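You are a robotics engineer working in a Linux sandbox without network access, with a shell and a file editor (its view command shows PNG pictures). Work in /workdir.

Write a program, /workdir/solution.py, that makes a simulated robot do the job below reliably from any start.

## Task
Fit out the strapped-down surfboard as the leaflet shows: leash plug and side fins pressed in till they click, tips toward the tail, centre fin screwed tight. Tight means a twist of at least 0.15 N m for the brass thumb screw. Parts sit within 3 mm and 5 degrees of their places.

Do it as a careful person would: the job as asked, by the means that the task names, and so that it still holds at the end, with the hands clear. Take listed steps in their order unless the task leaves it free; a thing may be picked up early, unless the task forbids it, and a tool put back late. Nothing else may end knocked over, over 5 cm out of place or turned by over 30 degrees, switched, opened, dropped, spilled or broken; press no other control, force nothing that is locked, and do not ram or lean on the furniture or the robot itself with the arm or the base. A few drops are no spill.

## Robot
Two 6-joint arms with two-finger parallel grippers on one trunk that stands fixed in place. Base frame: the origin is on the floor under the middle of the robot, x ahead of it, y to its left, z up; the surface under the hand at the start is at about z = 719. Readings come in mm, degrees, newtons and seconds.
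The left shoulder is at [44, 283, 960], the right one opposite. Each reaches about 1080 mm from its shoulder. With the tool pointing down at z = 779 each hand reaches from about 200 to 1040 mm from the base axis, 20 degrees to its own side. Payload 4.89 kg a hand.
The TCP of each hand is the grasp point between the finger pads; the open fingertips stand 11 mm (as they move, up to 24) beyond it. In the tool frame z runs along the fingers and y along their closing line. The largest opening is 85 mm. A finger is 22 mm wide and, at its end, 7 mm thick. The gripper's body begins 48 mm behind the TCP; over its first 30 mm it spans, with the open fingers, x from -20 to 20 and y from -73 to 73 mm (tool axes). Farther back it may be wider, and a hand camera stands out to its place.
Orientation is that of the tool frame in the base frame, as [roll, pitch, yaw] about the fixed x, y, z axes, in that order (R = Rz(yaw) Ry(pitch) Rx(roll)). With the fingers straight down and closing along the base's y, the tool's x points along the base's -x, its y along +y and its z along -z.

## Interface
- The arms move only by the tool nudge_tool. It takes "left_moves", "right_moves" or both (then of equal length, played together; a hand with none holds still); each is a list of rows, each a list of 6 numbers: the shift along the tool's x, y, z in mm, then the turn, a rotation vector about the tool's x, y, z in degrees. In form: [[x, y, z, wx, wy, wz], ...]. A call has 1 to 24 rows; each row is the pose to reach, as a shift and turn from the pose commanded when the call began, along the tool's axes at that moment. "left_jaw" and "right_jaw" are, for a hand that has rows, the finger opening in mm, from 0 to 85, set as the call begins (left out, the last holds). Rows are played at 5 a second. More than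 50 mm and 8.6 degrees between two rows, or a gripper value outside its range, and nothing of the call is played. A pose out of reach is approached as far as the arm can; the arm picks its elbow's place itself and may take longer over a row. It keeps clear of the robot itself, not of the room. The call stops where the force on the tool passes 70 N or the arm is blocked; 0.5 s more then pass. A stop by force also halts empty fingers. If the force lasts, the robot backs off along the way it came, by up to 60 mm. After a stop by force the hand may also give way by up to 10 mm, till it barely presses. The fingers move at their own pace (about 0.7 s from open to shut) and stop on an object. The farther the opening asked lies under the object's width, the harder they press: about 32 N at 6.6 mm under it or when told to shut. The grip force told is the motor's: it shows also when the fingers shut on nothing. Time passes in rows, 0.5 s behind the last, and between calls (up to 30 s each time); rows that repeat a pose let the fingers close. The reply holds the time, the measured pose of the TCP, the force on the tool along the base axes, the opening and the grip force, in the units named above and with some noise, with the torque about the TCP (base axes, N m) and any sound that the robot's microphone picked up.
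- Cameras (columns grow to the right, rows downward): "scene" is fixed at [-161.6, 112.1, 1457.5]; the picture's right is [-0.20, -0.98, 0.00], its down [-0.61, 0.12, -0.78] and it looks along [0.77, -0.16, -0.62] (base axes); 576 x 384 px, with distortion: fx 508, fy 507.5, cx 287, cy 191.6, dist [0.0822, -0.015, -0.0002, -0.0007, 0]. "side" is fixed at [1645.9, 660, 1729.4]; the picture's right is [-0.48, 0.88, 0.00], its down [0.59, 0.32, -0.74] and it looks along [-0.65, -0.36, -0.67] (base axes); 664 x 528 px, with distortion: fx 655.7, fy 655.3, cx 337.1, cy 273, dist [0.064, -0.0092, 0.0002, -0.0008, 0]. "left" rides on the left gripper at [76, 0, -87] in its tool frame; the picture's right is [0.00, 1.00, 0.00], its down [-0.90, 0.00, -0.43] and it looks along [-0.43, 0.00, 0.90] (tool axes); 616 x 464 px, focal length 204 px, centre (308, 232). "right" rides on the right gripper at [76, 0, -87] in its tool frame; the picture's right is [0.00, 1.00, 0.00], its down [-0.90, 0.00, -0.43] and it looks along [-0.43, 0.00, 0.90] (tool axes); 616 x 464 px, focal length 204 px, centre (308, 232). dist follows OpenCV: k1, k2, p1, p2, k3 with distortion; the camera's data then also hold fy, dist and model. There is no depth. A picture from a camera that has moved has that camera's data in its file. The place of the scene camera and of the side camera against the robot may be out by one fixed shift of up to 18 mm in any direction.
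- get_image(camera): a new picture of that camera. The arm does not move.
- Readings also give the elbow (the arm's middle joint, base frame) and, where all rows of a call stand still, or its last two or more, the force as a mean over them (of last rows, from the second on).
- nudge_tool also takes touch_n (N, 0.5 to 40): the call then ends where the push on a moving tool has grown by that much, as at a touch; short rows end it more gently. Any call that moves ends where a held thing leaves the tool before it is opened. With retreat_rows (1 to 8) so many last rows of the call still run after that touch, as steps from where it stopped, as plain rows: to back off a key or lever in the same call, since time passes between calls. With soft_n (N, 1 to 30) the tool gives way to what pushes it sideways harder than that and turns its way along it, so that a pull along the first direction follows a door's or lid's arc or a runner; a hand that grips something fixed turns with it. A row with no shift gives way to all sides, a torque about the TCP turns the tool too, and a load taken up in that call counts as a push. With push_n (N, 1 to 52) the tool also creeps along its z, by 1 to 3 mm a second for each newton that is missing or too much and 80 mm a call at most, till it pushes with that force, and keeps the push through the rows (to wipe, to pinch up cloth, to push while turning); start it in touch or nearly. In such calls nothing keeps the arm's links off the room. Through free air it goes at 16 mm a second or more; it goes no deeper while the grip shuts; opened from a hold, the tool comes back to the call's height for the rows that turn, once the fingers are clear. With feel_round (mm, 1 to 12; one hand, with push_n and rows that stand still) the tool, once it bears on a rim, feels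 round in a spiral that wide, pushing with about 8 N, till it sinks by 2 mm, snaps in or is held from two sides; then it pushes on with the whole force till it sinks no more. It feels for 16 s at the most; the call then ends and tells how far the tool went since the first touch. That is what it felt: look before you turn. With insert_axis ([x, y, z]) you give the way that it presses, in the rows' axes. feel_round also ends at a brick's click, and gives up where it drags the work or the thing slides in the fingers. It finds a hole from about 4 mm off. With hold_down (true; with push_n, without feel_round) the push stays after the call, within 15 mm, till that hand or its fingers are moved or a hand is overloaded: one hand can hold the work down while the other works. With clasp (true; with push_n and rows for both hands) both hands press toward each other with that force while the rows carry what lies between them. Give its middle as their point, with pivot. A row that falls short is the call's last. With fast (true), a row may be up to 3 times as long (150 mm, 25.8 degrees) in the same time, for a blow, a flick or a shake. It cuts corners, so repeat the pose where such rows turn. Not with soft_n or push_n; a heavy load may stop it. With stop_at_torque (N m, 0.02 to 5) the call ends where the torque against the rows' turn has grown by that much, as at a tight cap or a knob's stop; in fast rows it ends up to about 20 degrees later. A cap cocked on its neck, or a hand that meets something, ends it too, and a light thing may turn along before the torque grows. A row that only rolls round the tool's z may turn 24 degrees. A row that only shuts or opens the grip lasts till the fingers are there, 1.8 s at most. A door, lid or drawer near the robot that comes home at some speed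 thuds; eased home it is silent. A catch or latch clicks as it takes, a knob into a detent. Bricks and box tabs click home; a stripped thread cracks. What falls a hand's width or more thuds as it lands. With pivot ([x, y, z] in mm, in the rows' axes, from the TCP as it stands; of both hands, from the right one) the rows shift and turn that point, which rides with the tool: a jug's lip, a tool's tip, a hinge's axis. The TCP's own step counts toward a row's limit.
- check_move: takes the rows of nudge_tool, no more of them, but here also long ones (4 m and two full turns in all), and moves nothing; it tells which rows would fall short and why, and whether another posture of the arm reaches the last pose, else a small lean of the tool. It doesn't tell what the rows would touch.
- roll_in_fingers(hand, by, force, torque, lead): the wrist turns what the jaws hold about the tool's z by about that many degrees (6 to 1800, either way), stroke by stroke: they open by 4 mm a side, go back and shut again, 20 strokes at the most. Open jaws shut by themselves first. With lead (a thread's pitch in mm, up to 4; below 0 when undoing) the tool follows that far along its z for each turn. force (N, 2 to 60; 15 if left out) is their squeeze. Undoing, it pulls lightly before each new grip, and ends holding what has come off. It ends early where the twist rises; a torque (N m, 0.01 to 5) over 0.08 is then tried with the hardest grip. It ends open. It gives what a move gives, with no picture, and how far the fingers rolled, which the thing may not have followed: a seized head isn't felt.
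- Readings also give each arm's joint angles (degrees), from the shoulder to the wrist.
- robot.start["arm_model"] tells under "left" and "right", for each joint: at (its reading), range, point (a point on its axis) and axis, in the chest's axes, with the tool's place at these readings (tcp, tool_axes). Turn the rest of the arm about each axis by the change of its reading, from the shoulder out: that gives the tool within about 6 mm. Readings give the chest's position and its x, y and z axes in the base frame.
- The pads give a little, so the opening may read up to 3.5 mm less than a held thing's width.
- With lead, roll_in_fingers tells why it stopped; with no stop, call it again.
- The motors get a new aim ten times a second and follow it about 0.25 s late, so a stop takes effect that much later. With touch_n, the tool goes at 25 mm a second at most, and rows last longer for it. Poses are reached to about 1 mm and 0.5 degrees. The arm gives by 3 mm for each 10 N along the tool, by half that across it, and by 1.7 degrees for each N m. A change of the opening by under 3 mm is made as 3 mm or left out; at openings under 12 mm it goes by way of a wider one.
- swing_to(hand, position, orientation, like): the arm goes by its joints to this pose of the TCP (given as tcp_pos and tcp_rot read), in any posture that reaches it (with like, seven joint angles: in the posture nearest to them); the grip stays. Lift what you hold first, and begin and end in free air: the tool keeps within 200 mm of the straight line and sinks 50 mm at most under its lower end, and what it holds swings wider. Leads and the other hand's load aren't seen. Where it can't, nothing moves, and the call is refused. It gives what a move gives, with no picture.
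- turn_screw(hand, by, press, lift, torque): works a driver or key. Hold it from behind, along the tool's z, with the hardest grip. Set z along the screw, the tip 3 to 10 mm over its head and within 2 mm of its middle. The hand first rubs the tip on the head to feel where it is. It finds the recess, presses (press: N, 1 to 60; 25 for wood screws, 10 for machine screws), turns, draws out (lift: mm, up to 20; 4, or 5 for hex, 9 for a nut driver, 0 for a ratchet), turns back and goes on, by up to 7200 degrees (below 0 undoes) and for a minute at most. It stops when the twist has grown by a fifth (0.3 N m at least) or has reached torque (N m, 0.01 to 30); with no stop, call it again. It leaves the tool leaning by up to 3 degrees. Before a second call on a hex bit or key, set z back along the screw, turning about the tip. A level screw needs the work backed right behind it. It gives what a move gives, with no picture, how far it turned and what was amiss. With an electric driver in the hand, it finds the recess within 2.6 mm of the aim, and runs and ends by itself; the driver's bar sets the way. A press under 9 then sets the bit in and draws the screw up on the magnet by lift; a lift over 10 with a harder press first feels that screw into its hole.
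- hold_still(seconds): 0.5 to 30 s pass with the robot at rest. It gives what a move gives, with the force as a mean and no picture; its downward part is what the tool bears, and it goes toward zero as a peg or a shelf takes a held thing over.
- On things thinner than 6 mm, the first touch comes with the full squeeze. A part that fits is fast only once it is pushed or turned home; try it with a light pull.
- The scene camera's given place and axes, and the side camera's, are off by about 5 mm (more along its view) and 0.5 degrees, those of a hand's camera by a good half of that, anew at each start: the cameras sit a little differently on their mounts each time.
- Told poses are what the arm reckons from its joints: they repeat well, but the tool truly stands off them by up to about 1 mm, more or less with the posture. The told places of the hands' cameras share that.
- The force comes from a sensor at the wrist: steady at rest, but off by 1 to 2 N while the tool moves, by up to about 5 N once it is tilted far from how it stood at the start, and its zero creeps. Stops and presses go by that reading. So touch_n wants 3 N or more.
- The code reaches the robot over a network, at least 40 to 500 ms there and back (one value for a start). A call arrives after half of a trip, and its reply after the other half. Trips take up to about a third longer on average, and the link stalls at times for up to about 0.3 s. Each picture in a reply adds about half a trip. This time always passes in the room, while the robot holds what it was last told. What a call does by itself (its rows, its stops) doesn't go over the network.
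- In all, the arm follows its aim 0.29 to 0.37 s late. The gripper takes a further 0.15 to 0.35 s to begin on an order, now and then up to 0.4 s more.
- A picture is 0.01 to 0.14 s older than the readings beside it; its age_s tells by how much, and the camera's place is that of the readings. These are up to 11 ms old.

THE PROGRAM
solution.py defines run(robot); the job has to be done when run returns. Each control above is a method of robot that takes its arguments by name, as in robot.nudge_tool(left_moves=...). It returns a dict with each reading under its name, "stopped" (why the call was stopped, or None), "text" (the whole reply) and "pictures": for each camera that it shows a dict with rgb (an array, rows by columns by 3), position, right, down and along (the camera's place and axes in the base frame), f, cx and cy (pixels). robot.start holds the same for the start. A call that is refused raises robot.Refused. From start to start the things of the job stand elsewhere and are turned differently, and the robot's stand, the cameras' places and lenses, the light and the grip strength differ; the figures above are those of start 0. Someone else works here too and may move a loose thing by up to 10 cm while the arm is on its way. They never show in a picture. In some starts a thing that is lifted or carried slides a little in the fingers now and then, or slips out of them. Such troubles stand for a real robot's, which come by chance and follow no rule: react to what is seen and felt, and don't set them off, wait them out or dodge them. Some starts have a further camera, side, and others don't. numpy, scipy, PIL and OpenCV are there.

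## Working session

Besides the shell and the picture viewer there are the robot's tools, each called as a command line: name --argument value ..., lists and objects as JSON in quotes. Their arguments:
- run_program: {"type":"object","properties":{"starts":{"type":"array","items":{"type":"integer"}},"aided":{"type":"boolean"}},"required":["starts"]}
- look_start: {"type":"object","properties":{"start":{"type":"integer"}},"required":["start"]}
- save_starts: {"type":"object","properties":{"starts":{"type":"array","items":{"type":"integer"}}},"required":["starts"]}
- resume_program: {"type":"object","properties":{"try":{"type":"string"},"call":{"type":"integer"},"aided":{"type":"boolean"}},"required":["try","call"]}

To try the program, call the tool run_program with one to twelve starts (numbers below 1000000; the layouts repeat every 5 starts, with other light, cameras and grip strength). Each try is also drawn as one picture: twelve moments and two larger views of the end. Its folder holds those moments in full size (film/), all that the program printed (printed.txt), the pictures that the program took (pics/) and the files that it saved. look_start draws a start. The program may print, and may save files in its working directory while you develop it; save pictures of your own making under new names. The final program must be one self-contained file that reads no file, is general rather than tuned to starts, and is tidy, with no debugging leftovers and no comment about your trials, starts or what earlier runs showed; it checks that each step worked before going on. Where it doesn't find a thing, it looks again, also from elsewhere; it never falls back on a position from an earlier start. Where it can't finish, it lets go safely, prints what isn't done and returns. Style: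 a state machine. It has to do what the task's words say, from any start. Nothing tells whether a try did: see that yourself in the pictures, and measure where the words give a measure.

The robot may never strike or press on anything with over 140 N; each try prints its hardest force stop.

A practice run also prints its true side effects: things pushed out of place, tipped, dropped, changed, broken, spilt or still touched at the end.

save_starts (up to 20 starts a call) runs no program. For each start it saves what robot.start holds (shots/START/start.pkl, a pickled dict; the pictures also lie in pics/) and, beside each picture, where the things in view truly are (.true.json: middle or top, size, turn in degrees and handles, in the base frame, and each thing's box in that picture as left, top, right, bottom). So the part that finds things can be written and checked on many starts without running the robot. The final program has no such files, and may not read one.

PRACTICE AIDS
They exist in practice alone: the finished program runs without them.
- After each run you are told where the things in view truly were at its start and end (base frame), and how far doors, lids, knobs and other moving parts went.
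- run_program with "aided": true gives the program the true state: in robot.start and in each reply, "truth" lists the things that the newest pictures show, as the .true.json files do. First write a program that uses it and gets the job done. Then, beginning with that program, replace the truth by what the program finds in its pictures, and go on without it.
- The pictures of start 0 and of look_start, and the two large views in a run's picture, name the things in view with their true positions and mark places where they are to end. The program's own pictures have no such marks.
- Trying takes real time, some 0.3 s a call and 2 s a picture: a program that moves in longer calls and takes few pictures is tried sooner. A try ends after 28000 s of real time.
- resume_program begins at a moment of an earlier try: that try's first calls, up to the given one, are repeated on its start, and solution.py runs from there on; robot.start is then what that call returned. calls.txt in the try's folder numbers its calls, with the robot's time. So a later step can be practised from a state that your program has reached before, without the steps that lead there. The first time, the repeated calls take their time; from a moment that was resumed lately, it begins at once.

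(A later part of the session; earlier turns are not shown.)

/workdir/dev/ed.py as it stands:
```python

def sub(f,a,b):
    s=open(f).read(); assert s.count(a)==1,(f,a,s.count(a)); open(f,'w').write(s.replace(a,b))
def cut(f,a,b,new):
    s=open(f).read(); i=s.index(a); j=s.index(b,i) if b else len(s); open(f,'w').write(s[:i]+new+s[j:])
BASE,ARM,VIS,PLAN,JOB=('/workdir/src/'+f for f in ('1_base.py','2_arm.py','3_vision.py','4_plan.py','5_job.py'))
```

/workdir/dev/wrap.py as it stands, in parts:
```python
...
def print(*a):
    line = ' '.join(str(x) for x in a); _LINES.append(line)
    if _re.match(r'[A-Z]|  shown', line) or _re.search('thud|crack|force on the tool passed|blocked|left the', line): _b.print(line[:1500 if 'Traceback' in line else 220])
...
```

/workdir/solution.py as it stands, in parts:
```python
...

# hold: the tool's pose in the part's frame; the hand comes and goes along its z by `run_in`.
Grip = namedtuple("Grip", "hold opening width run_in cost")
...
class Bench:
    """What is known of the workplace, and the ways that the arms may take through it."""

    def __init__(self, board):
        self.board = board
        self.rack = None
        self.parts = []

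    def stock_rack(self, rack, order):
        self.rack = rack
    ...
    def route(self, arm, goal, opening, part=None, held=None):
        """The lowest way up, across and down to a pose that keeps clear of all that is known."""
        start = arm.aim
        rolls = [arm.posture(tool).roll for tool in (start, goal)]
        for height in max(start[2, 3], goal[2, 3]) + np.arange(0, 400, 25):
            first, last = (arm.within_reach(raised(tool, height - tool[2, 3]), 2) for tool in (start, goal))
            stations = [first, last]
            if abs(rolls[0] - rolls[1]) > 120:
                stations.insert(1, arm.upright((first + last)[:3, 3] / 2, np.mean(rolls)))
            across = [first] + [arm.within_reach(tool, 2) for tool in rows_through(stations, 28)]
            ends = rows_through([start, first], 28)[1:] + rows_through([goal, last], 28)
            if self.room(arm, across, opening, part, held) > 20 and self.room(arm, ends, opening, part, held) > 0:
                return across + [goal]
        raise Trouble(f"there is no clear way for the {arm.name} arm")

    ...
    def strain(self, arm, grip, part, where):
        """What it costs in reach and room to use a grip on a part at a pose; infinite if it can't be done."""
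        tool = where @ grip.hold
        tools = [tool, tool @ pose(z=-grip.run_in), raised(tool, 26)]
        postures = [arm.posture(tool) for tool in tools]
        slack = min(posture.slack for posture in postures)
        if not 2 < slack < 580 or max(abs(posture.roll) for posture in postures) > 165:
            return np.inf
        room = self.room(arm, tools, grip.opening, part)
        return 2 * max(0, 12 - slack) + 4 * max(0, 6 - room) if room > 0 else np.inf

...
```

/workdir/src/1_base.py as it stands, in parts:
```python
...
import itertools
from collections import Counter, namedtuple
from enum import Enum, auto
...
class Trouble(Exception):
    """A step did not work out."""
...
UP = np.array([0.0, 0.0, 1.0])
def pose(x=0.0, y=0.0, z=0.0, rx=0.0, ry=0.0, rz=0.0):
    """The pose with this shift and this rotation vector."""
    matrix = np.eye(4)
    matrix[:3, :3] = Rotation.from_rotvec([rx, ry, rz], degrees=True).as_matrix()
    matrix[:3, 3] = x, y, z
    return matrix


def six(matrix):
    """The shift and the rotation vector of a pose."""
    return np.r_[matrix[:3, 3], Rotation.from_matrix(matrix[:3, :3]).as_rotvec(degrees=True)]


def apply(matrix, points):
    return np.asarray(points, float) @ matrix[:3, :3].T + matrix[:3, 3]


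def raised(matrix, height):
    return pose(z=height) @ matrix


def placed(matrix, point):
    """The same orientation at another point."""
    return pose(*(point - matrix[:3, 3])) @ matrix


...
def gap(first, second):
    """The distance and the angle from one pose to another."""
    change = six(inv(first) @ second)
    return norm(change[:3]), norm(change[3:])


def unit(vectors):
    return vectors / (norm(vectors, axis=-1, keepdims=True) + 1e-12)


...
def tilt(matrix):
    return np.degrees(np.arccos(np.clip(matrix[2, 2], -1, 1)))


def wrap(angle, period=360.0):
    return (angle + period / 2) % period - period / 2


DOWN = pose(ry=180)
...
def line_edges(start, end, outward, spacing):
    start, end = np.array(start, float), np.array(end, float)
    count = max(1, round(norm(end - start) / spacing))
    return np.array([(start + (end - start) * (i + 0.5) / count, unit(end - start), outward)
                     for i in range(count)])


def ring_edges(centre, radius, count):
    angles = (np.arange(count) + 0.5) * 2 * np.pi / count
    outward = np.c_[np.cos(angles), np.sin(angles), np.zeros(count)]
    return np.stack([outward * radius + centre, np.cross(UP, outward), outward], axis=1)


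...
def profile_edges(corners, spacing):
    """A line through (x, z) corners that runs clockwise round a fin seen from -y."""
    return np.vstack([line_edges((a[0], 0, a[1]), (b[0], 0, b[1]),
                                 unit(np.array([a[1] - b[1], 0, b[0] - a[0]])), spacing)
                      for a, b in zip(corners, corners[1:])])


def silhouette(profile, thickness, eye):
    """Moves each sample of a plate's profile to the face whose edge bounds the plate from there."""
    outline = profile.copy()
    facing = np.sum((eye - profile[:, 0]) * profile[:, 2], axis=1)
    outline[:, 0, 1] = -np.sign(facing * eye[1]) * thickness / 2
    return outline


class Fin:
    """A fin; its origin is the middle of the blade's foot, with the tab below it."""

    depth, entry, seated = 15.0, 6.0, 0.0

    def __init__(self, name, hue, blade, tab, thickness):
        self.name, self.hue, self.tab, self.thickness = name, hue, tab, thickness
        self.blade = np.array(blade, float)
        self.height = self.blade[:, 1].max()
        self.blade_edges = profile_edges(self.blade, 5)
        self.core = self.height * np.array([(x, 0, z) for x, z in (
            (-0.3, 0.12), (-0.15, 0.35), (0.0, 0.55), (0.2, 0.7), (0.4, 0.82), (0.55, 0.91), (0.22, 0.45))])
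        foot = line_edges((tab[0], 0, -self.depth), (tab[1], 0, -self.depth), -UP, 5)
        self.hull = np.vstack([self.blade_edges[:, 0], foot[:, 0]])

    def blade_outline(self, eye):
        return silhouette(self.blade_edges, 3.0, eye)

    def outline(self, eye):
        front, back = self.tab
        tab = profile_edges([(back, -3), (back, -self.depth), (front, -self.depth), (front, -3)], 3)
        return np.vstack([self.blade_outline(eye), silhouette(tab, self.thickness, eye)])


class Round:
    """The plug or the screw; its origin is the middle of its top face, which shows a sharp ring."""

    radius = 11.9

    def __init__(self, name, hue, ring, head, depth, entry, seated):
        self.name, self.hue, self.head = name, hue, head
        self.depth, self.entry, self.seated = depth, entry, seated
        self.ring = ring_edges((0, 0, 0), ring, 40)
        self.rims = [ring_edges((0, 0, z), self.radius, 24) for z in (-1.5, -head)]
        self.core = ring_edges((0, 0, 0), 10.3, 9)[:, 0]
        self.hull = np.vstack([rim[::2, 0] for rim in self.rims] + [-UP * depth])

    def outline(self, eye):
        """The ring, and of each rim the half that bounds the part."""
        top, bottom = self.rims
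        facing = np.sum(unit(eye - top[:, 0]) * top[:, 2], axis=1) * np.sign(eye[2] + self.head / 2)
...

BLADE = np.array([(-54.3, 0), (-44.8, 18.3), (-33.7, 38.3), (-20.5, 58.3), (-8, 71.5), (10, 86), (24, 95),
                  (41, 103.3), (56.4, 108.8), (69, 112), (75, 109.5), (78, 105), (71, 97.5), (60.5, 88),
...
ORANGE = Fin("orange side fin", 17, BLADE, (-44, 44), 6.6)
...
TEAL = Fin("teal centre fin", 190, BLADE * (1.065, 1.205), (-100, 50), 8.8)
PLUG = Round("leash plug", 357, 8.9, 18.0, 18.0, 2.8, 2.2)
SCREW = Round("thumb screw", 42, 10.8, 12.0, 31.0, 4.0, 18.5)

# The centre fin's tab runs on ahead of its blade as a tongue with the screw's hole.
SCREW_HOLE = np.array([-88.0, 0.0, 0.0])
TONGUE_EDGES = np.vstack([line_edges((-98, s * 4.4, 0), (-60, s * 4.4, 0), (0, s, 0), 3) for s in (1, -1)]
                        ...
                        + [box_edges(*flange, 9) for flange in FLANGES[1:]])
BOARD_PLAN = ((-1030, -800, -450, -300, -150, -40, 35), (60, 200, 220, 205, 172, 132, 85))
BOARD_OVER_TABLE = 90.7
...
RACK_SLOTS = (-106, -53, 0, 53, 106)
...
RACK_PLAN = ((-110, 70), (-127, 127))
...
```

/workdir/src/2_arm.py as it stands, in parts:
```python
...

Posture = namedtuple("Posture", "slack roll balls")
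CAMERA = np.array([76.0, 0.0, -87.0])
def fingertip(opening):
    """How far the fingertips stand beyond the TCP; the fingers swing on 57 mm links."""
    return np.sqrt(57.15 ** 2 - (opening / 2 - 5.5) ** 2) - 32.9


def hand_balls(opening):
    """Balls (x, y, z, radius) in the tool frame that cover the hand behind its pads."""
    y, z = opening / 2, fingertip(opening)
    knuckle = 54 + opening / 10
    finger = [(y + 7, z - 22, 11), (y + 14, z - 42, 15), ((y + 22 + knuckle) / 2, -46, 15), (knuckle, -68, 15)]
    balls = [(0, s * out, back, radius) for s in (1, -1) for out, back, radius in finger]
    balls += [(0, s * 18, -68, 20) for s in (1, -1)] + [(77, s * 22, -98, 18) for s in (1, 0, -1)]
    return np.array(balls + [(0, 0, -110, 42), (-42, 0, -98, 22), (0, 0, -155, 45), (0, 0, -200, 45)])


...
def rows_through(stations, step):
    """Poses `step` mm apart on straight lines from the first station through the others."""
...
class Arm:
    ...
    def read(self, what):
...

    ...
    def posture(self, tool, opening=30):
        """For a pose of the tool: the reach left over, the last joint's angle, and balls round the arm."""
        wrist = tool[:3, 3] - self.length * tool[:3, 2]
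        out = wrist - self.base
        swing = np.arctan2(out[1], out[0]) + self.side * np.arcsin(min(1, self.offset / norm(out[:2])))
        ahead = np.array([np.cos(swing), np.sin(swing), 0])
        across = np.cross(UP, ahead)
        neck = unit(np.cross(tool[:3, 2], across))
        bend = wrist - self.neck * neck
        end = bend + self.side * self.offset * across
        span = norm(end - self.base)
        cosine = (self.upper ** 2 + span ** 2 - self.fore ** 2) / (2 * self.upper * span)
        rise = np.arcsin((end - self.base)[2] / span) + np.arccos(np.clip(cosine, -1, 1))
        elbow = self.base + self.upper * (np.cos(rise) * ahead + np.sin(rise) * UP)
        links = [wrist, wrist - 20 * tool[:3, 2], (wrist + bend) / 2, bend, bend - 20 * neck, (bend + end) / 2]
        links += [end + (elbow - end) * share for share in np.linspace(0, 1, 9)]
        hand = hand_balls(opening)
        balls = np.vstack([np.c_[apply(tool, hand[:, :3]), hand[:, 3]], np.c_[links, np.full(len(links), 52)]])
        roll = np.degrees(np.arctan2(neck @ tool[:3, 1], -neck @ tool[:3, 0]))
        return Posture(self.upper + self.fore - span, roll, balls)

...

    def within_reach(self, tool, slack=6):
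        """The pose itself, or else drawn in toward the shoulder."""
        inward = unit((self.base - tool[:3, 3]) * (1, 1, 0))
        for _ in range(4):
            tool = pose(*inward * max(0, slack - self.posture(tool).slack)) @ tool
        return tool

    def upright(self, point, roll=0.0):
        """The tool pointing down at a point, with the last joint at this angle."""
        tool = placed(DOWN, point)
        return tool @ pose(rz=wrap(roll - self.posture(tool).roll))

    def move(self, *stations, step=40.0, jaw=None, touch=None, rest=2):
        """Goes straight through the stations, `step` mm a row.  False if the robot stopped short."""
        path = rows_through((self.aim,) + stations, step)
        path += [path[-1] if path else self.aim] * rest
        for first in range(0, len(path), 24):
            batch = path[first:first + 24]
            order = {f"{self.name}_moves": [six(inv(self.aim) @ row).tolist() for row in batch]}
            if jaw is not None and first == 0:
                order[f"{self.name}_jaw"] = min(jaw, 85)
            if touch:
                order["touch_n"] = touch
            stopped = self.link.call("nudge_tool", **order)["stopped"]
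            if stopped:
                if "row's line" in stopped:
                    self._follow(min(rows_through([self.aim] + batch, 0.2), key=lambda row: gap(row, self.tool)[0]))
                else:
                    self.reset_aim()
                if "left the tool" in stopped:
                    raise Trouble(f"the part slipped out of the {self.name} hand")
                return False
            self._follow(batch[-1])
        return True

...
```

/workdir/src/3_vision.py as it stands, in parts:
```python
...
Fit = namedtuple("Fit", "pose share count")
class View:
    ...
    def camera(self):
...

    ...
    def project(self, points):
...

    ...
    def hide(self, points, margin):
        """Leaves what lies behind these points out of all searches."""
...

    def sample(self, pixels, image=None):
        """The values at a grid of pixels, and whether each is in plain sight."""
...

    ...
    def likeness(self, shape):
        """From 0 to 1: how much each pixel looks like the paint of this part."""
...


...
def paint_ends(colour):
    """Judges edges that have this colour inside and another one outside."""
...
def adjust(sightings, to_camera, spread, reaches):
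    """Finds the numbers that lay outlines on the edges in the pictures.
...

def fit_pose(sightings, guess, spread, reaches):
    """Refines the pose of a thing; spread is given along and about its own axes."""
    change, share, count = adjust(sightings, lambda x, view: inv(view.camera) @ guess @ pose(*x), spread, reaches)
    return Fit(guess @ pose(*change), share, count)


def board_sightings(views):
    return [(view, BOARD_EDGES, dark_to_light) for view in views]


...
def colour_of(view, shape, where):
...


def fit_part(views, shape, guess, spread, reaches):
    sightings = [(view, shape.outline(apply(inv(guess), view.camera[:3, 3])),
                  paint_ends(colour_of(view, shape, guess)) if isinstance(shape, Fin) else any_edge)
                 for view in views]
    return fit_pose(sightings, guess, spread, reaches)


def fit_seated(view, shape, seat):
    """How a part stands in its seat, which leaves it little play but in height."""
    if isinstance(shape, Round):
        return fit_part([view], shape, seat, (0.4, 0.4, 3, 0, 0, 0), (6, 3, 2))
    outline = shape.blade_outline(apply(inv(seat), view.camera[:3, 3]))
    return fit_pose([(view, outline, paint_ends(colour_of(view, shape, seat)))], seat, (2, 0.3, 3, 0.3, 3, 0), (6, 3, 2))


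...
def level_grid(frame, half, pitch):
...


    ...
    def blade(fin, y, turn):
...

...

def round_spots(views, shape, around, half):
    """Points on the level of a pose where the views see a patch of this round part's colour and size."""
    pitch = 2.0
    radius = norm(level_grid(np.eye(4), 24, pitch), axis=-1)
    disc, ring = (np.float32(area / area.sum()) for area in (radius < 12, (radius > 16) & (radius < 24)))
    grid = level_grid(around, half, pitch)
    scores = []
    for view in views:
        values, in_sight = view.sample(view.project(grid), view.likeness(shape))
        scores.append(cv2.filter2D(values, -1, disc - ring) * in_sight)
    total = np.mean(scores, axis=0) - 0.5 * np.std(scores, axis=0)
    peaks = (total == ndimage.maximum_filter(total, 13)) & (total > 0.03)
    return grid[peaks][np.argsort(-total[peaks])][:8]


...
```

View /workdir/pics/a.png

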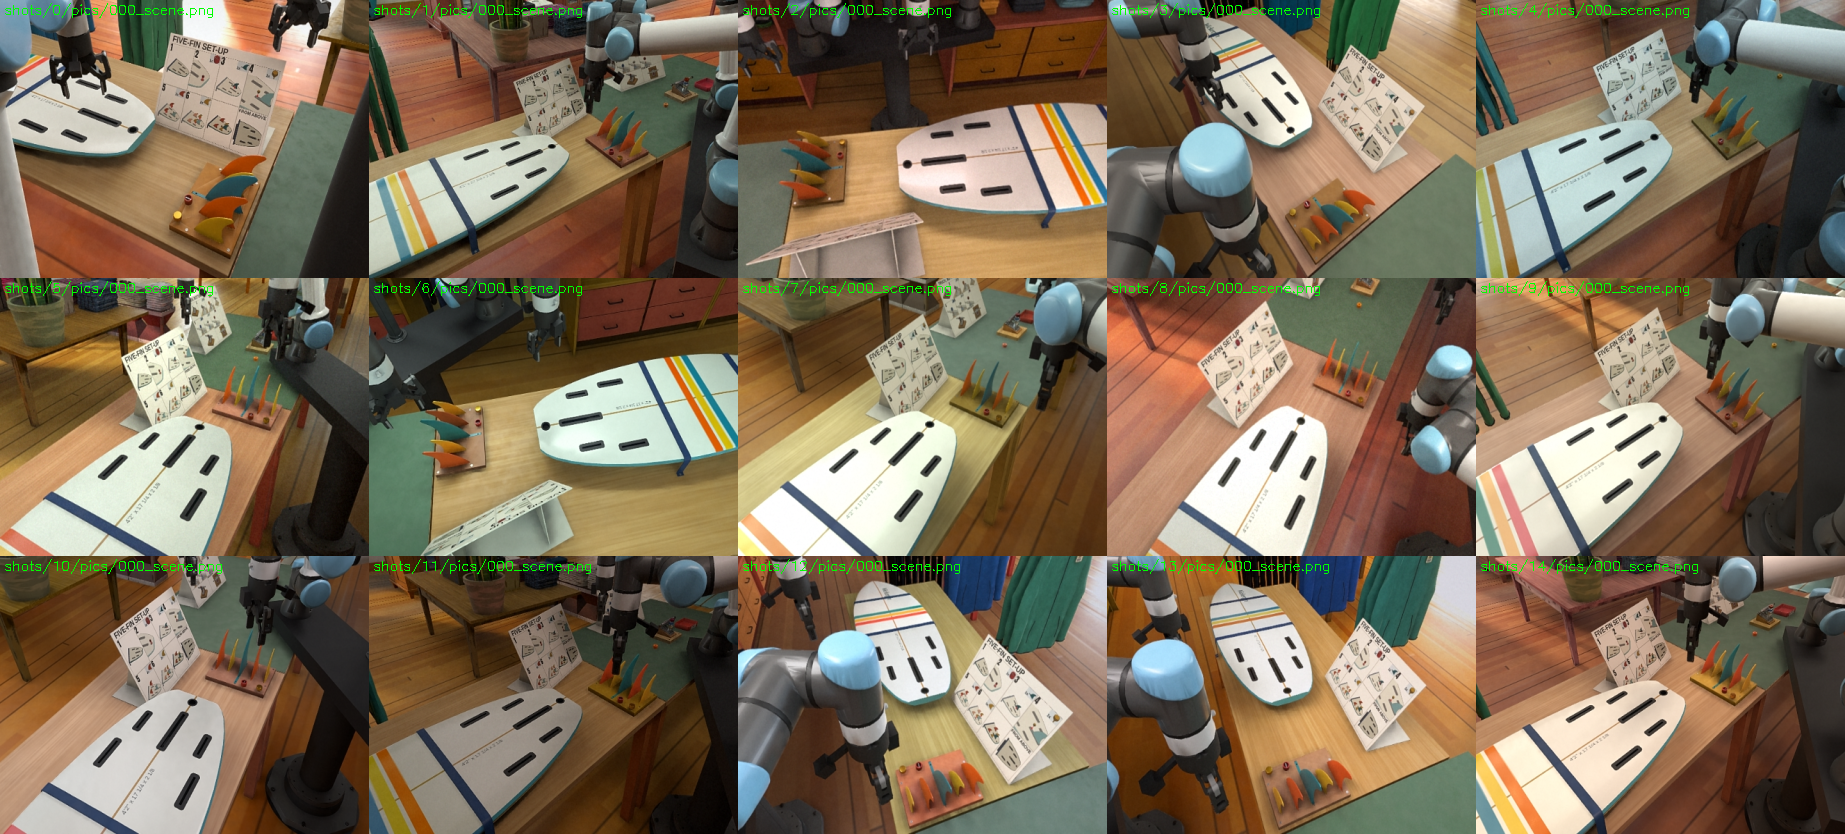

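```bash
cd /workdir && cp -r src /tmp/src_v013 && cat > /tmp/e.py <<'E'
exec(open('/workdir/dev/ed.py').read())
# ---------------------------------------------------------------- base
cut(BASE,'class Fin:','BLADE = np.array','''class Fin:
    """A fin; its origin is the middle of the blade's foot, with the tab below it.

    Of all parts: the foot lies `depth` under the origin and has surely entered its mouth once
    it is `entry` deep; the origin ends `seated` over the board.
    """

    depth, entry, seated = 15.0, 6.0, 0.5

    def __init__(self, name, hue, blade, tab, thickness):
        self.name, self.hue, self.thickness = name, hue, thickness
        self.height = blade[:, 1].max()
        front, back = tab
        tab = [(back, -3), (back, -self.depth), (front, -self.depth), (front, -3)]
        self.blade_edges, self.tab_edges = profile_edges(blade, 5), profile_edges(tab, 3)
        self.corners = np.insert(np.vstack([blade, tab]), 1, 0, axis=1)
        self.core = self.height * np.array([(x, 0, z) for x, z in (
            (-0.3, 0.12), (-0.15, 0.35), (0.0, 0.55), (0.2, 0.7), (0.4, 0.82), (0.55, 0.91), (0.22, 0.45))])
        self.middle = self.height * np.array([0.08, 0, 0.4])
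        self.crown = self.blade_edges[:, 0]
        rim = np.vstack([self.crown, self.tab_edges[::2, 0]])
        self.hull = np.vstack([self.middle + (rim[::skip] - self.middle) * share
                               for skip, share in ((1, 1), (2, 0.75), (3, 0.5), (6, 0.25))])

    def blade_outline(self, eye):
        return silhouette(self.blade_edges, 3.0, eye)

    def outline(self, eye):
        return np.vstack([self.blade_outline(eye), silhouette(self.tab_edges, self.thickness, eye)])


class Round:
    """The plug or the screw; its origin is the middle of its top face, which shows a sharp ring.

    drums: radius, top and bottom of the head and of what lies below it.
    rests: for each way that it can lie, its tilt and the height of the head's middle.
    """

    def __init__(self, name, hue, ring, drums, rests, entry, seated):
        self.name, self.hue, self.drums, self.rests = name, hue, drums, rests
        self.depth, self.entry, self.seated = -drums[-1][2], entry, seated
        self.radius, self.head = drums[0][0], -drums[0][2]
        self.ring = ring_edges((0, 0, 0), ring, 40)
        self.core = ring_edges((0, 0, 0), 10.3, 9)[:, 0]
        self.middle = -UP * self.head / 2
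        self.crown = np.vstack([ring_edges((0, 0, z), self.radius, 12)[:, 0] for z in drums[0][1:]])
        self.hull = np.vstack([self.crown, -UP * self.depth])

    def outline(self, eye):
        """The ring, the drums' sides and the bounding half of each rim, but for what the head hides."""
        pieces = [self.ring] if unit(eye)[2] > 0.3 else []
        across = unit(np.cross(UP, eye))
        for radius, top, bottom in self.drums:
            for z, end in ((top, 1), (bottom, -1)):
                rim = ring_edges((0, 0, z), radius, round(2 * radius))
                facing = np.sum(unit(eye - rim[:, 0]) * rim[:, 2], axis=1)
                pieces.append(rim[facing < 0 if end * (eye[2] - z) > 0 else facing > 0.2])
            if abs(unit(eye)[2]) < 0.75:
                pieces += [line_edges(out * radius + UP * top, out * radius + UP * bottom, out, 2.5)
                           for out in (across, -across)]
        outline = np.vstack(pieces)
        rays = outline[:, :1] + unit(eye - outline[:, :1]) * np.arange(2, 40, 2)[:, None]
        in_head = (norm(rays[..., :2], axis=2) < self.radius - 0.5) & (rays[..., 2] < -2) & (rays[..., 2] > -self.head)
        return outline[~in_head.any(axis=1)]


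''')
cut(BASE,'PLUG = Round','\n# The centre fin','''PLUG = Round("leash plug", 357, 8.9, drums=[(11.9, -1.5, -18)],
             rests=[(0, 9), (180, 9), (90, 11.9)], entry=2.8, seated=2.5)
SCREW = Round("thumb screw", 42, 10.8, drums=[(11.9, -1.5, -12), (5.5, -12, -19), (2, -19, -31)],
              rests=[(0, 13), (180, 6), (90, 11.9), (62, 13.3)], entry=4.0, seated=18.2)
''')
sub(BASE,'BOARD_PLAN = ((-1030, -800, -450, -300, -150, -40, 35), (60, 200, 220, 205, 172, 132, 85))',
 'BOARD_PLAN = ((-1030, -800, -450, -300, -200, -120, -40, 0, 35), (60, 200, 215, 200, 183, 162, 131, 110, 80))')
sub(BASE,'from collections import Counter, namedtuple','from collections import namedtuple')
# ---------------------------------------------------------------- arm
sub(ARM,'"slack roll balls")','"slack roll easy balls")')
sub(ARM,'''cover the hand behind its pads."""''','''cover the hand, but for its very tips."""''')
sub(ARM,'''    balls += [(0, s * 18, -68''','''    balls += [(x, s * (y + 4), z - back, 4) for x in (-7, 7) for s in (1, -1) for back in (7, 15)]
    balls += [(0, s * 18, -68''')
sub(ARM,'''        """For a pose of the tool: the reach left over, the last joint's angle, and balls round the arm."""
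''','''        """For a pose of the tool: the reach left over, the last joint's angle, whether the arm
        is neither cramped nor near a limit or a singularity, and balls round the arm."""
''')
cut(ARM,'''        return Posture(self.upper''','''    def within_reach''','''        easy = abs(roll) < 165 and abs(tool[:3, 2] @ across) < 0.85 and (end - self.base) @ ahead > 150 and span > 235
        return Posture(self.upper + self.fore - span, roll, easy, balls)

    def reaches(self, tool, slack=6):
        posture = self.posture(tool)
        return posture.easy and posture.slack >= slack

''')
cut(ARM,'''    def upright(''','''    def move(''','''    def rolled(self, tool, roll):
        """The tool turned about its own axis, so that the last joint stands at this angle."""
        return tool @ pose(rz=wrap(roll - self.posture(tool).roll))

    def upright(self, point, roll=0.0):
        return self.rolled(placed(DOWN, point), roll)

    def sweep(self, start, end):
        """Stations up to the end pose that turn the wrist the way that its limits allow."""
        rolls = [self.posture(tool).roll for tool in (start, end)]
        count = int(max(gap(start, end)[1] / 40, abs(rolls[1] - rolls[0]) / 90))
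        stations = []
        for share in np.linspace(0, 1, count + 2)[1:-1]:
            mixed = start + (end - start) * share
            along = unit(mixed[:3, 2])
            lean = unit(np.cross(-UP, along)) * np.degrees(np.arccos(np.clip(-along[2], -1, 1)))
            stations.append(self.rolled(pose(*mixed[:3, 3], *lean) @ DOWN, np.interp(share, (0, 1), rolls)))
        return stations + [end]

''')
# ---------------------------------------------------------------- vision
cut(VIS,'def fit_pose(','def board_sightings','''def fit_pose(sightings, guess, spread, reaches, axes=None):
    """Refines the pose of a thing; spread is given along and about these axes, or else its own."""
    axes = guess if axes is None else axes
    within = inv(axes) @ guess
    change, share, count = adjust(
        sightings, lambda x, view: inv(view.camera) @ axes @ pose(*x) @ within, spread, reaches)
    return Fit(axes @ pose(*change) @ within, share, count)


def best_of(fits):
    """The fit with the most samples on an edge, less those that found none."""
    return max(fits, key=lambda fit: fit.count * (2 - 1 / max(fit.share, 0.01)) - 1000 * (fit.share < 0.3))


''')
cut(VIS,'def fit_part(','def fit_seated','''def fit_part(views, shape, guess, spread, reaches, axes=None):
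    sightings = [(view, shape.outline(apply(inv(guess), view.camera[:3, 3])),
                  paint_ends(colour_of(view, shape, guess)) if isinstance(shape, Fin) else any_edge)
                 for view in views]
    return fit_pose(sightings, guess, spread, reaches, axes)


def fit_resting(views, shape, guess, lift):
    """Refines the pose of a round part on level ground; an upright plug gets the turn of its bar."""
    lying = abs(guess[2, 2]) < 0.9
    fit = fit_part(views, shape, guess, (3, 3, lift, 0, 0, 15 * lying), (6, 3, 2), pose(*apply(guess, shape.middle)))
    if shape is PLUG and tilt(guess) < 10:
        return fit._replace(pose=fit.pose @ pose(rz=bar_turn(views, fit.pose)))
    return fit


def paint_share(views, shape, where):
    """How much a part at this pose would have its own colour in the pictures."""
    points = apply(where, shape.middle + 0.8 * (shape.crown - shape.middle))
    samples = [view.sample(view.project(points)[None], view.likeness(shape)) for view in views]
    return sum(values[in_sight].sum() for values, in_sight in samples) / sum(1 + seen.sum() for _, seen in samples)


''')
cut(VIS,'def round_spots',None,'''def round_spots(views, shape, ground):
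    """The points of a 2 mm grid over which the views see a patch like this round part, the likeliest first."""
    radius = norm(level_grid(np.eye(4), 24, 2), axis=-1)
    disc, ring = (np.float32(area / area.sum()) for area in (radius < 12, (radius > 16) & (radius < 24)))
    total = 0
    for view in views:
        pixels = view.project(ground + 12 * UP)
        values, in_sight = view.sample(pixels, view.likeness(shape))
        total += np.sqrt(np.maximum(cv2.filter2D(values, -1, disc - ring), 0)) * in_sight / len(views)
    peaks = (total == ndimage.maximum_filter(total, 17)) & (total > 0.12)
    return ground[peaks][np.argsort(-total[peaks])]


def bar_turn(views, plug):
    """The turn of the plug's bright bar against the pose given."""
    turns, across = np.arange(-110, 110, 1.0), np.arange(-4, 4.1, 0.25)
    spots = np.array([[(x, y, -3.0) for x in (-7, -6, -5, -4, 4, 5, 6, 7)] for y in across])
    points = np.array([apply(plug @ pose(rz=turn), spots) for turn in turns])
    values = sum(view.sample(view.project(points).reshape(len(turns), -1, 2))[0] for view in views)
    light = values[..., 1:].reshape(len(turns), len(across), -1).mean(axis=2)
    return wrap(turns[ndimage.gaussian_filter(light, (5, 3), mode="constant").max(axis=1).argmax()], 180)


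def resting_poses(shape, point):
    """The ways in which a round part may lie on this point of the ground."""
    return [pose(*point + UP * height, rz=turn) @ pose(ry=-lean) @ pose(*-shape.middle)
            for lean, height in shape.rests for turn in range(0, 360, 30 if lean % 180 else 360)]


def fin_poses(views, fin, ground):
    """The likeliest poses of a fin that lies, leans or stands over a grid of points on the ground.

    Many poses climb at random toward covering all of a patch of the fin's colour and nothing
    else.  Sums over an outline's inside come from running sums along the picture's rows.
    """
    chance = np.random.default_rng(0)
    paints = [view.likeness(fin) * (view.hidden == 0) for view in views]
    sums = [(np.cumsum(3 * paint - (view.hidden == 0), axis=1, dtype=np.float32), -np.cumsum(paint, axis=1))
            for view, paint in zip(views, paints)]

    def cover(middles, turns):
        corners = middles[:, None] + (fin.corners - fin.middle) @ turns.inv().as_matrix()
        total = 0
        for view, images in zip(views, sums):
            outline = view.project(corners)
            centre = outline.mean(axis=1, keepdims=True)
            rise = (np.roll(outline, -1, axis=1) - outline)[..., 1]
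            halfway = (np.roll(outline, -1, axis=1) + outline) / 2 - centre
            sense = np.sign(np.sum(halfway[..., 0] * rise, axis=1))
            for scale, image in zip((1, 1.4), images):
                pixels = centre + scale * halfway
                on_picture = (pixels[..., 1] > 0) & (pixels[..., 1] < len(image))
                total += sense * scale * np.sum(view.sample(pixels, image)[0] * on_picture * rise, axis=1)
        return total

    points = np.vstack([ground[::3, ::3] + UP * height for height in (4, 30, 55)])
    votes = np.mean([view.sample(view.project(points), paint)[0] for view, paint in zip(views, paints)], axis=0)
    weights = np.float64(votes).ravel() ** 6 + 1e-9
    middles = chance.choice(points.reshape(-1, 3), 30000, p=weights / weights.sum())
    turns = Rotation.from_quat(chance.normal(size=(len(middles), 4)))
    kept = np.argsort(-cover(middles, turns))[:200]
    for stride in np.geomspace(10, 0.6, 45):
        brood = np.repeat(kept, 10)
        steps = chance.normal(size=(len(brood), 6)) * stride * (np.arange(len(brood)) % 10 > 0)[:, None]
        middles = middles[brood] + 0.6 * steps[:, :3]
        turns = Rotation.from_rotvec(steps[:, 3:], degrees=True) * turns[brood]
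        scores = cover(middles, turns)
        kept = scores.reshape(-1, 10).argmax(axis=1) + np.arange(0, len(brood), 10)
    poses = []
    for i in kept[np.argsort(-scores[kept])]:
        found = pose(*middles[i], *turns[i].as_rotvec(degrees=True)) @ pose(*-fin.middle)
        if scores[i] > 50 and all(sum(gap(found, other)) > 30 for other in poses):
            poses.append(found)
            if len(poses) < 4: print('  fin pose', round(scores[i]), six(found))  # DBG
    return poses[:6]
''')
E
python3 /tmp/e.py; cat > src/4_plan.py <<'E'


# ------------------------------------------------------------------------------ planning

# hold: the tool's pose in the part's frame; the hand comes and goes along its z by `run_in`.
Grip = namedtuple("Grip", "hold opening width run_in cost by_edges", defaults=[False])
# A pose for a part in the board's frame; `mouth` if its foot goes into the board there.
Place = namedtuple("Place", "pose mouth final")
Move = namedtuple("Move", "cost arm grip source place")


class Part:
    def __init__(self, shape, where, slot=None):
        self.shape, self.pose, self.slot = shape, where, slot
        self.fitted = False


def face_grips(fin):
    """Pinches of the blade's middle or tip, leaning toward nose or tail, with the palm clear."""
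    for (x, z, cost), lean, turn in itertools.product(((0.1, 0.62, 0), (0.34, 0.85, 110)), range(-60, 61, 5), (0, 180)):
        hold = pose(x * fin.height, 0, z * fin.height, ry=lean) @ DOWN @ pose(rz=turn)
        edge = apply(inv(hold), fin.hull)
        back = max(0, -38 - edge[np.abs(edge[:, 0]) < 35, 2].min())
        yield Grip(hold @ pose(z=-back), 26, (1.5, 9.0), 30 - edge[:, 2].min() - back, cost + abs(lean) + turn / 3)


def edge_grips(fin):
    """Grips across the blade's chord: deep and aslant, or square on with the very tips if it lies flat."""
    size = fin.height / ORANGE.height
    flat = 3.5 - fingertip(62 * size)
    for (lean, depth), side, turn in itertools.product(((50, 2), (90, flat)), (1, -1), (90, -90)):
        hold = pose(18 * size, 0, 62 * size, ry=20) @ pose(rx=side * lean) @ DOWN @ pose(z=depth, rz=turn)
        yield Grip(hold, min(85, 85 * size), (50 * size, 72 * size), 55 + depth, 3 * lean + 20 * (side * turn > 0), True)


def round_grips(shape):
    """Grips across the head from above, from aside or from below, with the fingertips off the ground."""
    tips = [(0, -13, 0), (10, -12.5, 0), (20, -11, 0), (30, -9, 1), (45, -7, 1.5),
            (90, -shape.head / 2, 6), (135, -9.5, 1.5), (150, -7, 1), (180, -4, 0)]
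    for (lean, z, beyond), turn, flip in itertools.product(tips, (0, 90) if shape is PLUG else (0,), (0, 180)):
        hold = pose(z=z, rz=turn) @ pose(ry=lean) @ DOWN @ pose(z=beyond - fingertip(24), rz=flip)
        yield Grip(hold, 38, (20.0, 27.0), 26, 2 * min(lean, 45) + turn / 6)


def grips_for(shape):
    if isinstance(shape, Fin):
        return [*face_grips(shape), *edge_grips(shape)]
    return list(round_grips(shape))


def alike(shape, where):
    """The poses that come to the same for a round part that stands on an end."""
    if isinstance(shape, Fin) or abs(where[2, 2]) < 0.9:
        return [where]
    return [where @ pose(rz=turn) for turn in range(0, 360, 180 if shape is PLUG and where[2, 2] > 0 else 20)]


class Bench:
    """What is known of the workplace, and the ways that the arms may take through it."""

    def __init__(self, arms, board):
        self.arms, self.board = arms, board
        self.rack = None
        self.parts = []

    def stock_rack(self, rack, order):
        self.rack = rack
        self.parts = [Part(fin, rack @ pose(y=y), y) for y, fin in zip(RACK_SLOTS, order)]

    def other(self, arm):
        return self.arms[1 - self.arms.index(arm)]

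    @property
    def table(self):
        return self.board[2, 3] - BOARD_OVER_TABLE

    @property
    def far_side(self):
        return -np.sign(inv(self.board)[1, 3])

    def mask(self, view, but):
        """Hides the known parts in a view, but for one."""
        for part in self.parts:
            if part is not but:
                view.hide(apply(part.pose, part.shape.crown), 2)
        return view

    def outside(self, points):
        """How far points lie outside the board and outside the rack, seen from above."""
        x, y, _ = np.moveaxis(apply(inv(self.board), points), -1, 0)
        board = np.maximum(np.abs(y) - np.interp(x, *BOARD_PLAN), x - BOARD_PLAN[0][-1])
        x, y, _ = np.moveaxis(apply(inv(self.rack), points), -1, 0)
        return board, np.max([RACK_PLAN[0][0] - x, x - RACK_PLAN[0][1], np.abs(y) - RACK_PLAN[1][1]], axis=0)

    def ground(self, points):
        """The points of the board, the rack or the table under these."""
        off_board, off_rack = self.outside(points)
        height = np.select([off_board < 0, off_rack < 0], [self.board[2, 3], self.rack[2, 3] - 1], self.table)
        return points * (1, 1, 0) + height[..., None] * UP

    def clearance(self, balls, arm, ignore):
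        """The least room between balls on one arm and the table, board, leaflet, rack, parts and other arm."""
        centres = balls[:, :3]
        x, y, z = apply(inv(self.board), centres).T
        off_board, off_rack = self.outside(centres)
        before_leaflet = 185 + 0.35 * z - self.far_side * y
        rooms = [z + BOARD_OVER_TABLE, np.max([off_board, z, -55 - z], axis=0),
                 np.maximum(off_rack, centres[:, 2] - self.rack[2, 3] + 1),
                 np.max([before_leaflet, z - 185, -130 - x], axis=0)]
        hulls = np.vstack([apply(part.pose, part.shape.hull) for part in self.parts if part is not ignore])
        rooms.append(cKDTree(hulls, balanced_tree=False).query(centres)[0] - 3)
        others = self.other(arm).balls
        rooms.append(np.min(norm(centres[:, None] - others[:, :3], axis=2) - others[:, 3], axis=1))
        return np.min(np.min(rooms, axis=0) - balls[:, 3])

    def room(self, arm, tools, opening, part=None, held=None):
        """The least room round the arm, and round the part if it is held and may sag, at these poses."""
        balls = [arm.posture(tool, opening).balls for tool in tools]
        if held is not None:
            sag = UP * (12 if isinstance(part.shape, Fin) else 0)
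            balls += [np.insert(apply(tool @ held, part.shape.hull) - sag, 3, 3, axis=1) for tool in tools]
        return self.clearance(np.vstack(balls), arm, part)

    def way_over(self, arm, corners, margin, room):
        """The lowest way over a line of poses, rising late and sinking early; None if there is none."""
        stations = corners[:1]
        for corner in corners[1:]:
            stations += arm.sweep(stations[-1], corner)
        line = stations[:1] + rows_through(stations, 28)
        floor = min(corners[0][2, 3], corners[-1][2, 3])

        def lifted(tool, height):
            return arm.within_reach(raised(tool, height - tool[2, 3]), 2)

        heights = np.r_[line[0][2, 3], np.full(len(line) - 2, floor), line[-1][2, 3]]
        for i, tool in enumerate(line):
            while (lack := margin - room([lifted(tool, heights[i])])) > 0:
                heights[i] += max(lack, 6)
                if heights[i] > floor + 500:
                    return None
        heights = np.minimum(np.maximum.accumulate(heights), np.maximum.accumulate(heights[::-1])[::-1])
        way = [*map(lifted, line, ndimage.maximum_filter(heights, 3)), corners[-1]]
        rows = rows_through(corners[:1] + way, 28)
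        clear = room(rows) > min(0, room(corners[:1]) - 1) and all(arm.reaches(row, 0) for row in rows[2:])
        return way if clear else None

    def route(self, arm, goal, opening, part=None, held=None):
        """A clear way to a pose.  A part is carried low and along the fins, so that it could not fall far."""
        def room(tools):
            return self.room(arm, tools, opening, part, held)

        def risk(way):
            points = np.array([tool[:3, 3] for tool in [start] + way])
            drops = (points - self.ground(points))[:, 2]
            return norm(np.diff(points, axis=0), axis=1) @ (20 + drops[1:] - min(drops[0], drops[-1]))

        def over(tool, x, y):
            return placed(tool, apply(self.board, (x, y, 0)))

        start = arm.aim
        lines = [[start, goal]]
        if held is not None:
            (x, y, _), (goal_x, goal_y, _) = apply(inv(self.board), [start[:3, 3], goal[:3, 3]])
            for lane in (goal_y, -95, -60, 60, 95):
                along = [over(goal, min(x, 140), lane), over(goal, goal_x, lane), goal]
                lines += [[start, *along], [start, over(start, min(x, 160), y), *along]]
        ways = [way for line in lines if (way := self.way_over(arm, line, 20 if held is None else 13, room))]
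        if ways:
            return min(ways, key=risk)
        way = self.way_over(arm, [start, arm.upright(arm.base + (520, 0, 140)), goal], 20, room)
        if way is None:
            raise Trouble(f"there is no clear way for the {arm.name} arm")
        return way

    def lookout(self, arm, point, wishes, nearest, part):
        """A free pose from which the hand's camera has a point in plain sight, about from a direction wished."""
        options = []
        for distance, slant, bearing, side in itertools.product(
                nearest + np.arange(0, 200, 60), (55, 40, 22), range(0, 360, 20), (1, -1)):
            frame = placed(self.board, point) @ pose(rz=bearing)
            eye = apply(frame @ pose(rx=side * slant), UP * distance)
            tool = placed(frame @ pose(rx=side * max(0, slant - 38)) @ DOWN, eye) @ pose(*-CAMERA + (distance / 6, 0, 0))
            astray = np.arccos(np.max(unit(np.array(wishes)) @ unit(eye - point)))
            options.append((astray + distance / 300 + gap(arm.aim, tool)[1] / 400, tool))
        for _, tool in sorted(options, key=lambda option: option[0]):
            if arm.reaches(tool, 12) and self.room(arm, [tool], 85) > 24:
                sight = np.linspace(point, apply(tool, CAMERA), 20)[2:]
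                if self.clearance(np.insert(sight, 3, 5, axis=1), arm, part) > 0:
                    return tool
        return None

    def strain(self, arm, grip, part, where):
        """What it costs in reach and room to use a grip on a part at a pose; infinite if it can't be done."""
        tool = where @ grip.hold
        tools = [tool, tool @ pose(z=-grip.run_in / 2), tool @ pose(z=-grip.run_in), raised(tool, 26)]
        if tool[2, 2] > 0.1 or not all(arm.reaches(each, 2) for each in tools):
            return np.inf
        room, posture = self.room(arm, tools, grip.opening, part), arm.posture(tools[-1])
        if room < 0:
            return np.inf
        return 2 * max(0, 14 - posture.slack) + 4 * max(0, 6 - room) + abs(posture.roll) / 20

    def plan(self, part, places, shunned, in_hand=None):
        """The first move of the cheapest chain of moves that brings a part to the first of these places.

        shunned: arms with grips that have failed; in_hand: the arm and grip that hold the part now.
        """
        holds = list(itertools.product(self.arms, grips_for(part.shape))) + [in_hand] * bool(in_hand)

        def strains(where):
            poses = alike(part.shape, where)
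            table = np.array([[self.strain(arm, grip, part, each) for arm, grip in holds] for each in poses])
            return table.min(axis=0), np.array(poses)[table.argmin(axis=0)]

        prices = np.array([200 + grip.cost + sum(80 * np.exp(-gap(grip.hold, failed.hold)[1] / 30)
                                                 for who, failed in shunned if who is arm) for arm, grip in holds])
        here, sources = strains(part.pose)
        if in_hand:
            here = np.r_[np.full(len(holds) - 1, np.inf), 0]
        there, targets = map(np.array, zip(*(strains(self.board @ place.pose) for place in places)))
        hops = np.min(there[:, None] + there + prices, axis=2)
        to_go = np.r_[0, np.full(len(places) - 1, np.inf)]
        for _ in range(3):
            to_go = np.minimum(to_go, np.min(hops + to_go, axis=1))
        costs = here + prices + there + to_go[:, None]
        i, j = np.unravel_index(costs.argmin(), costs.shape)
        return Move(costs[i, j], *holds[j], sources[j], places[i]._replace(pose=inv(self.board) @ targets[i, j]))
E
```

```text
(no output)
```

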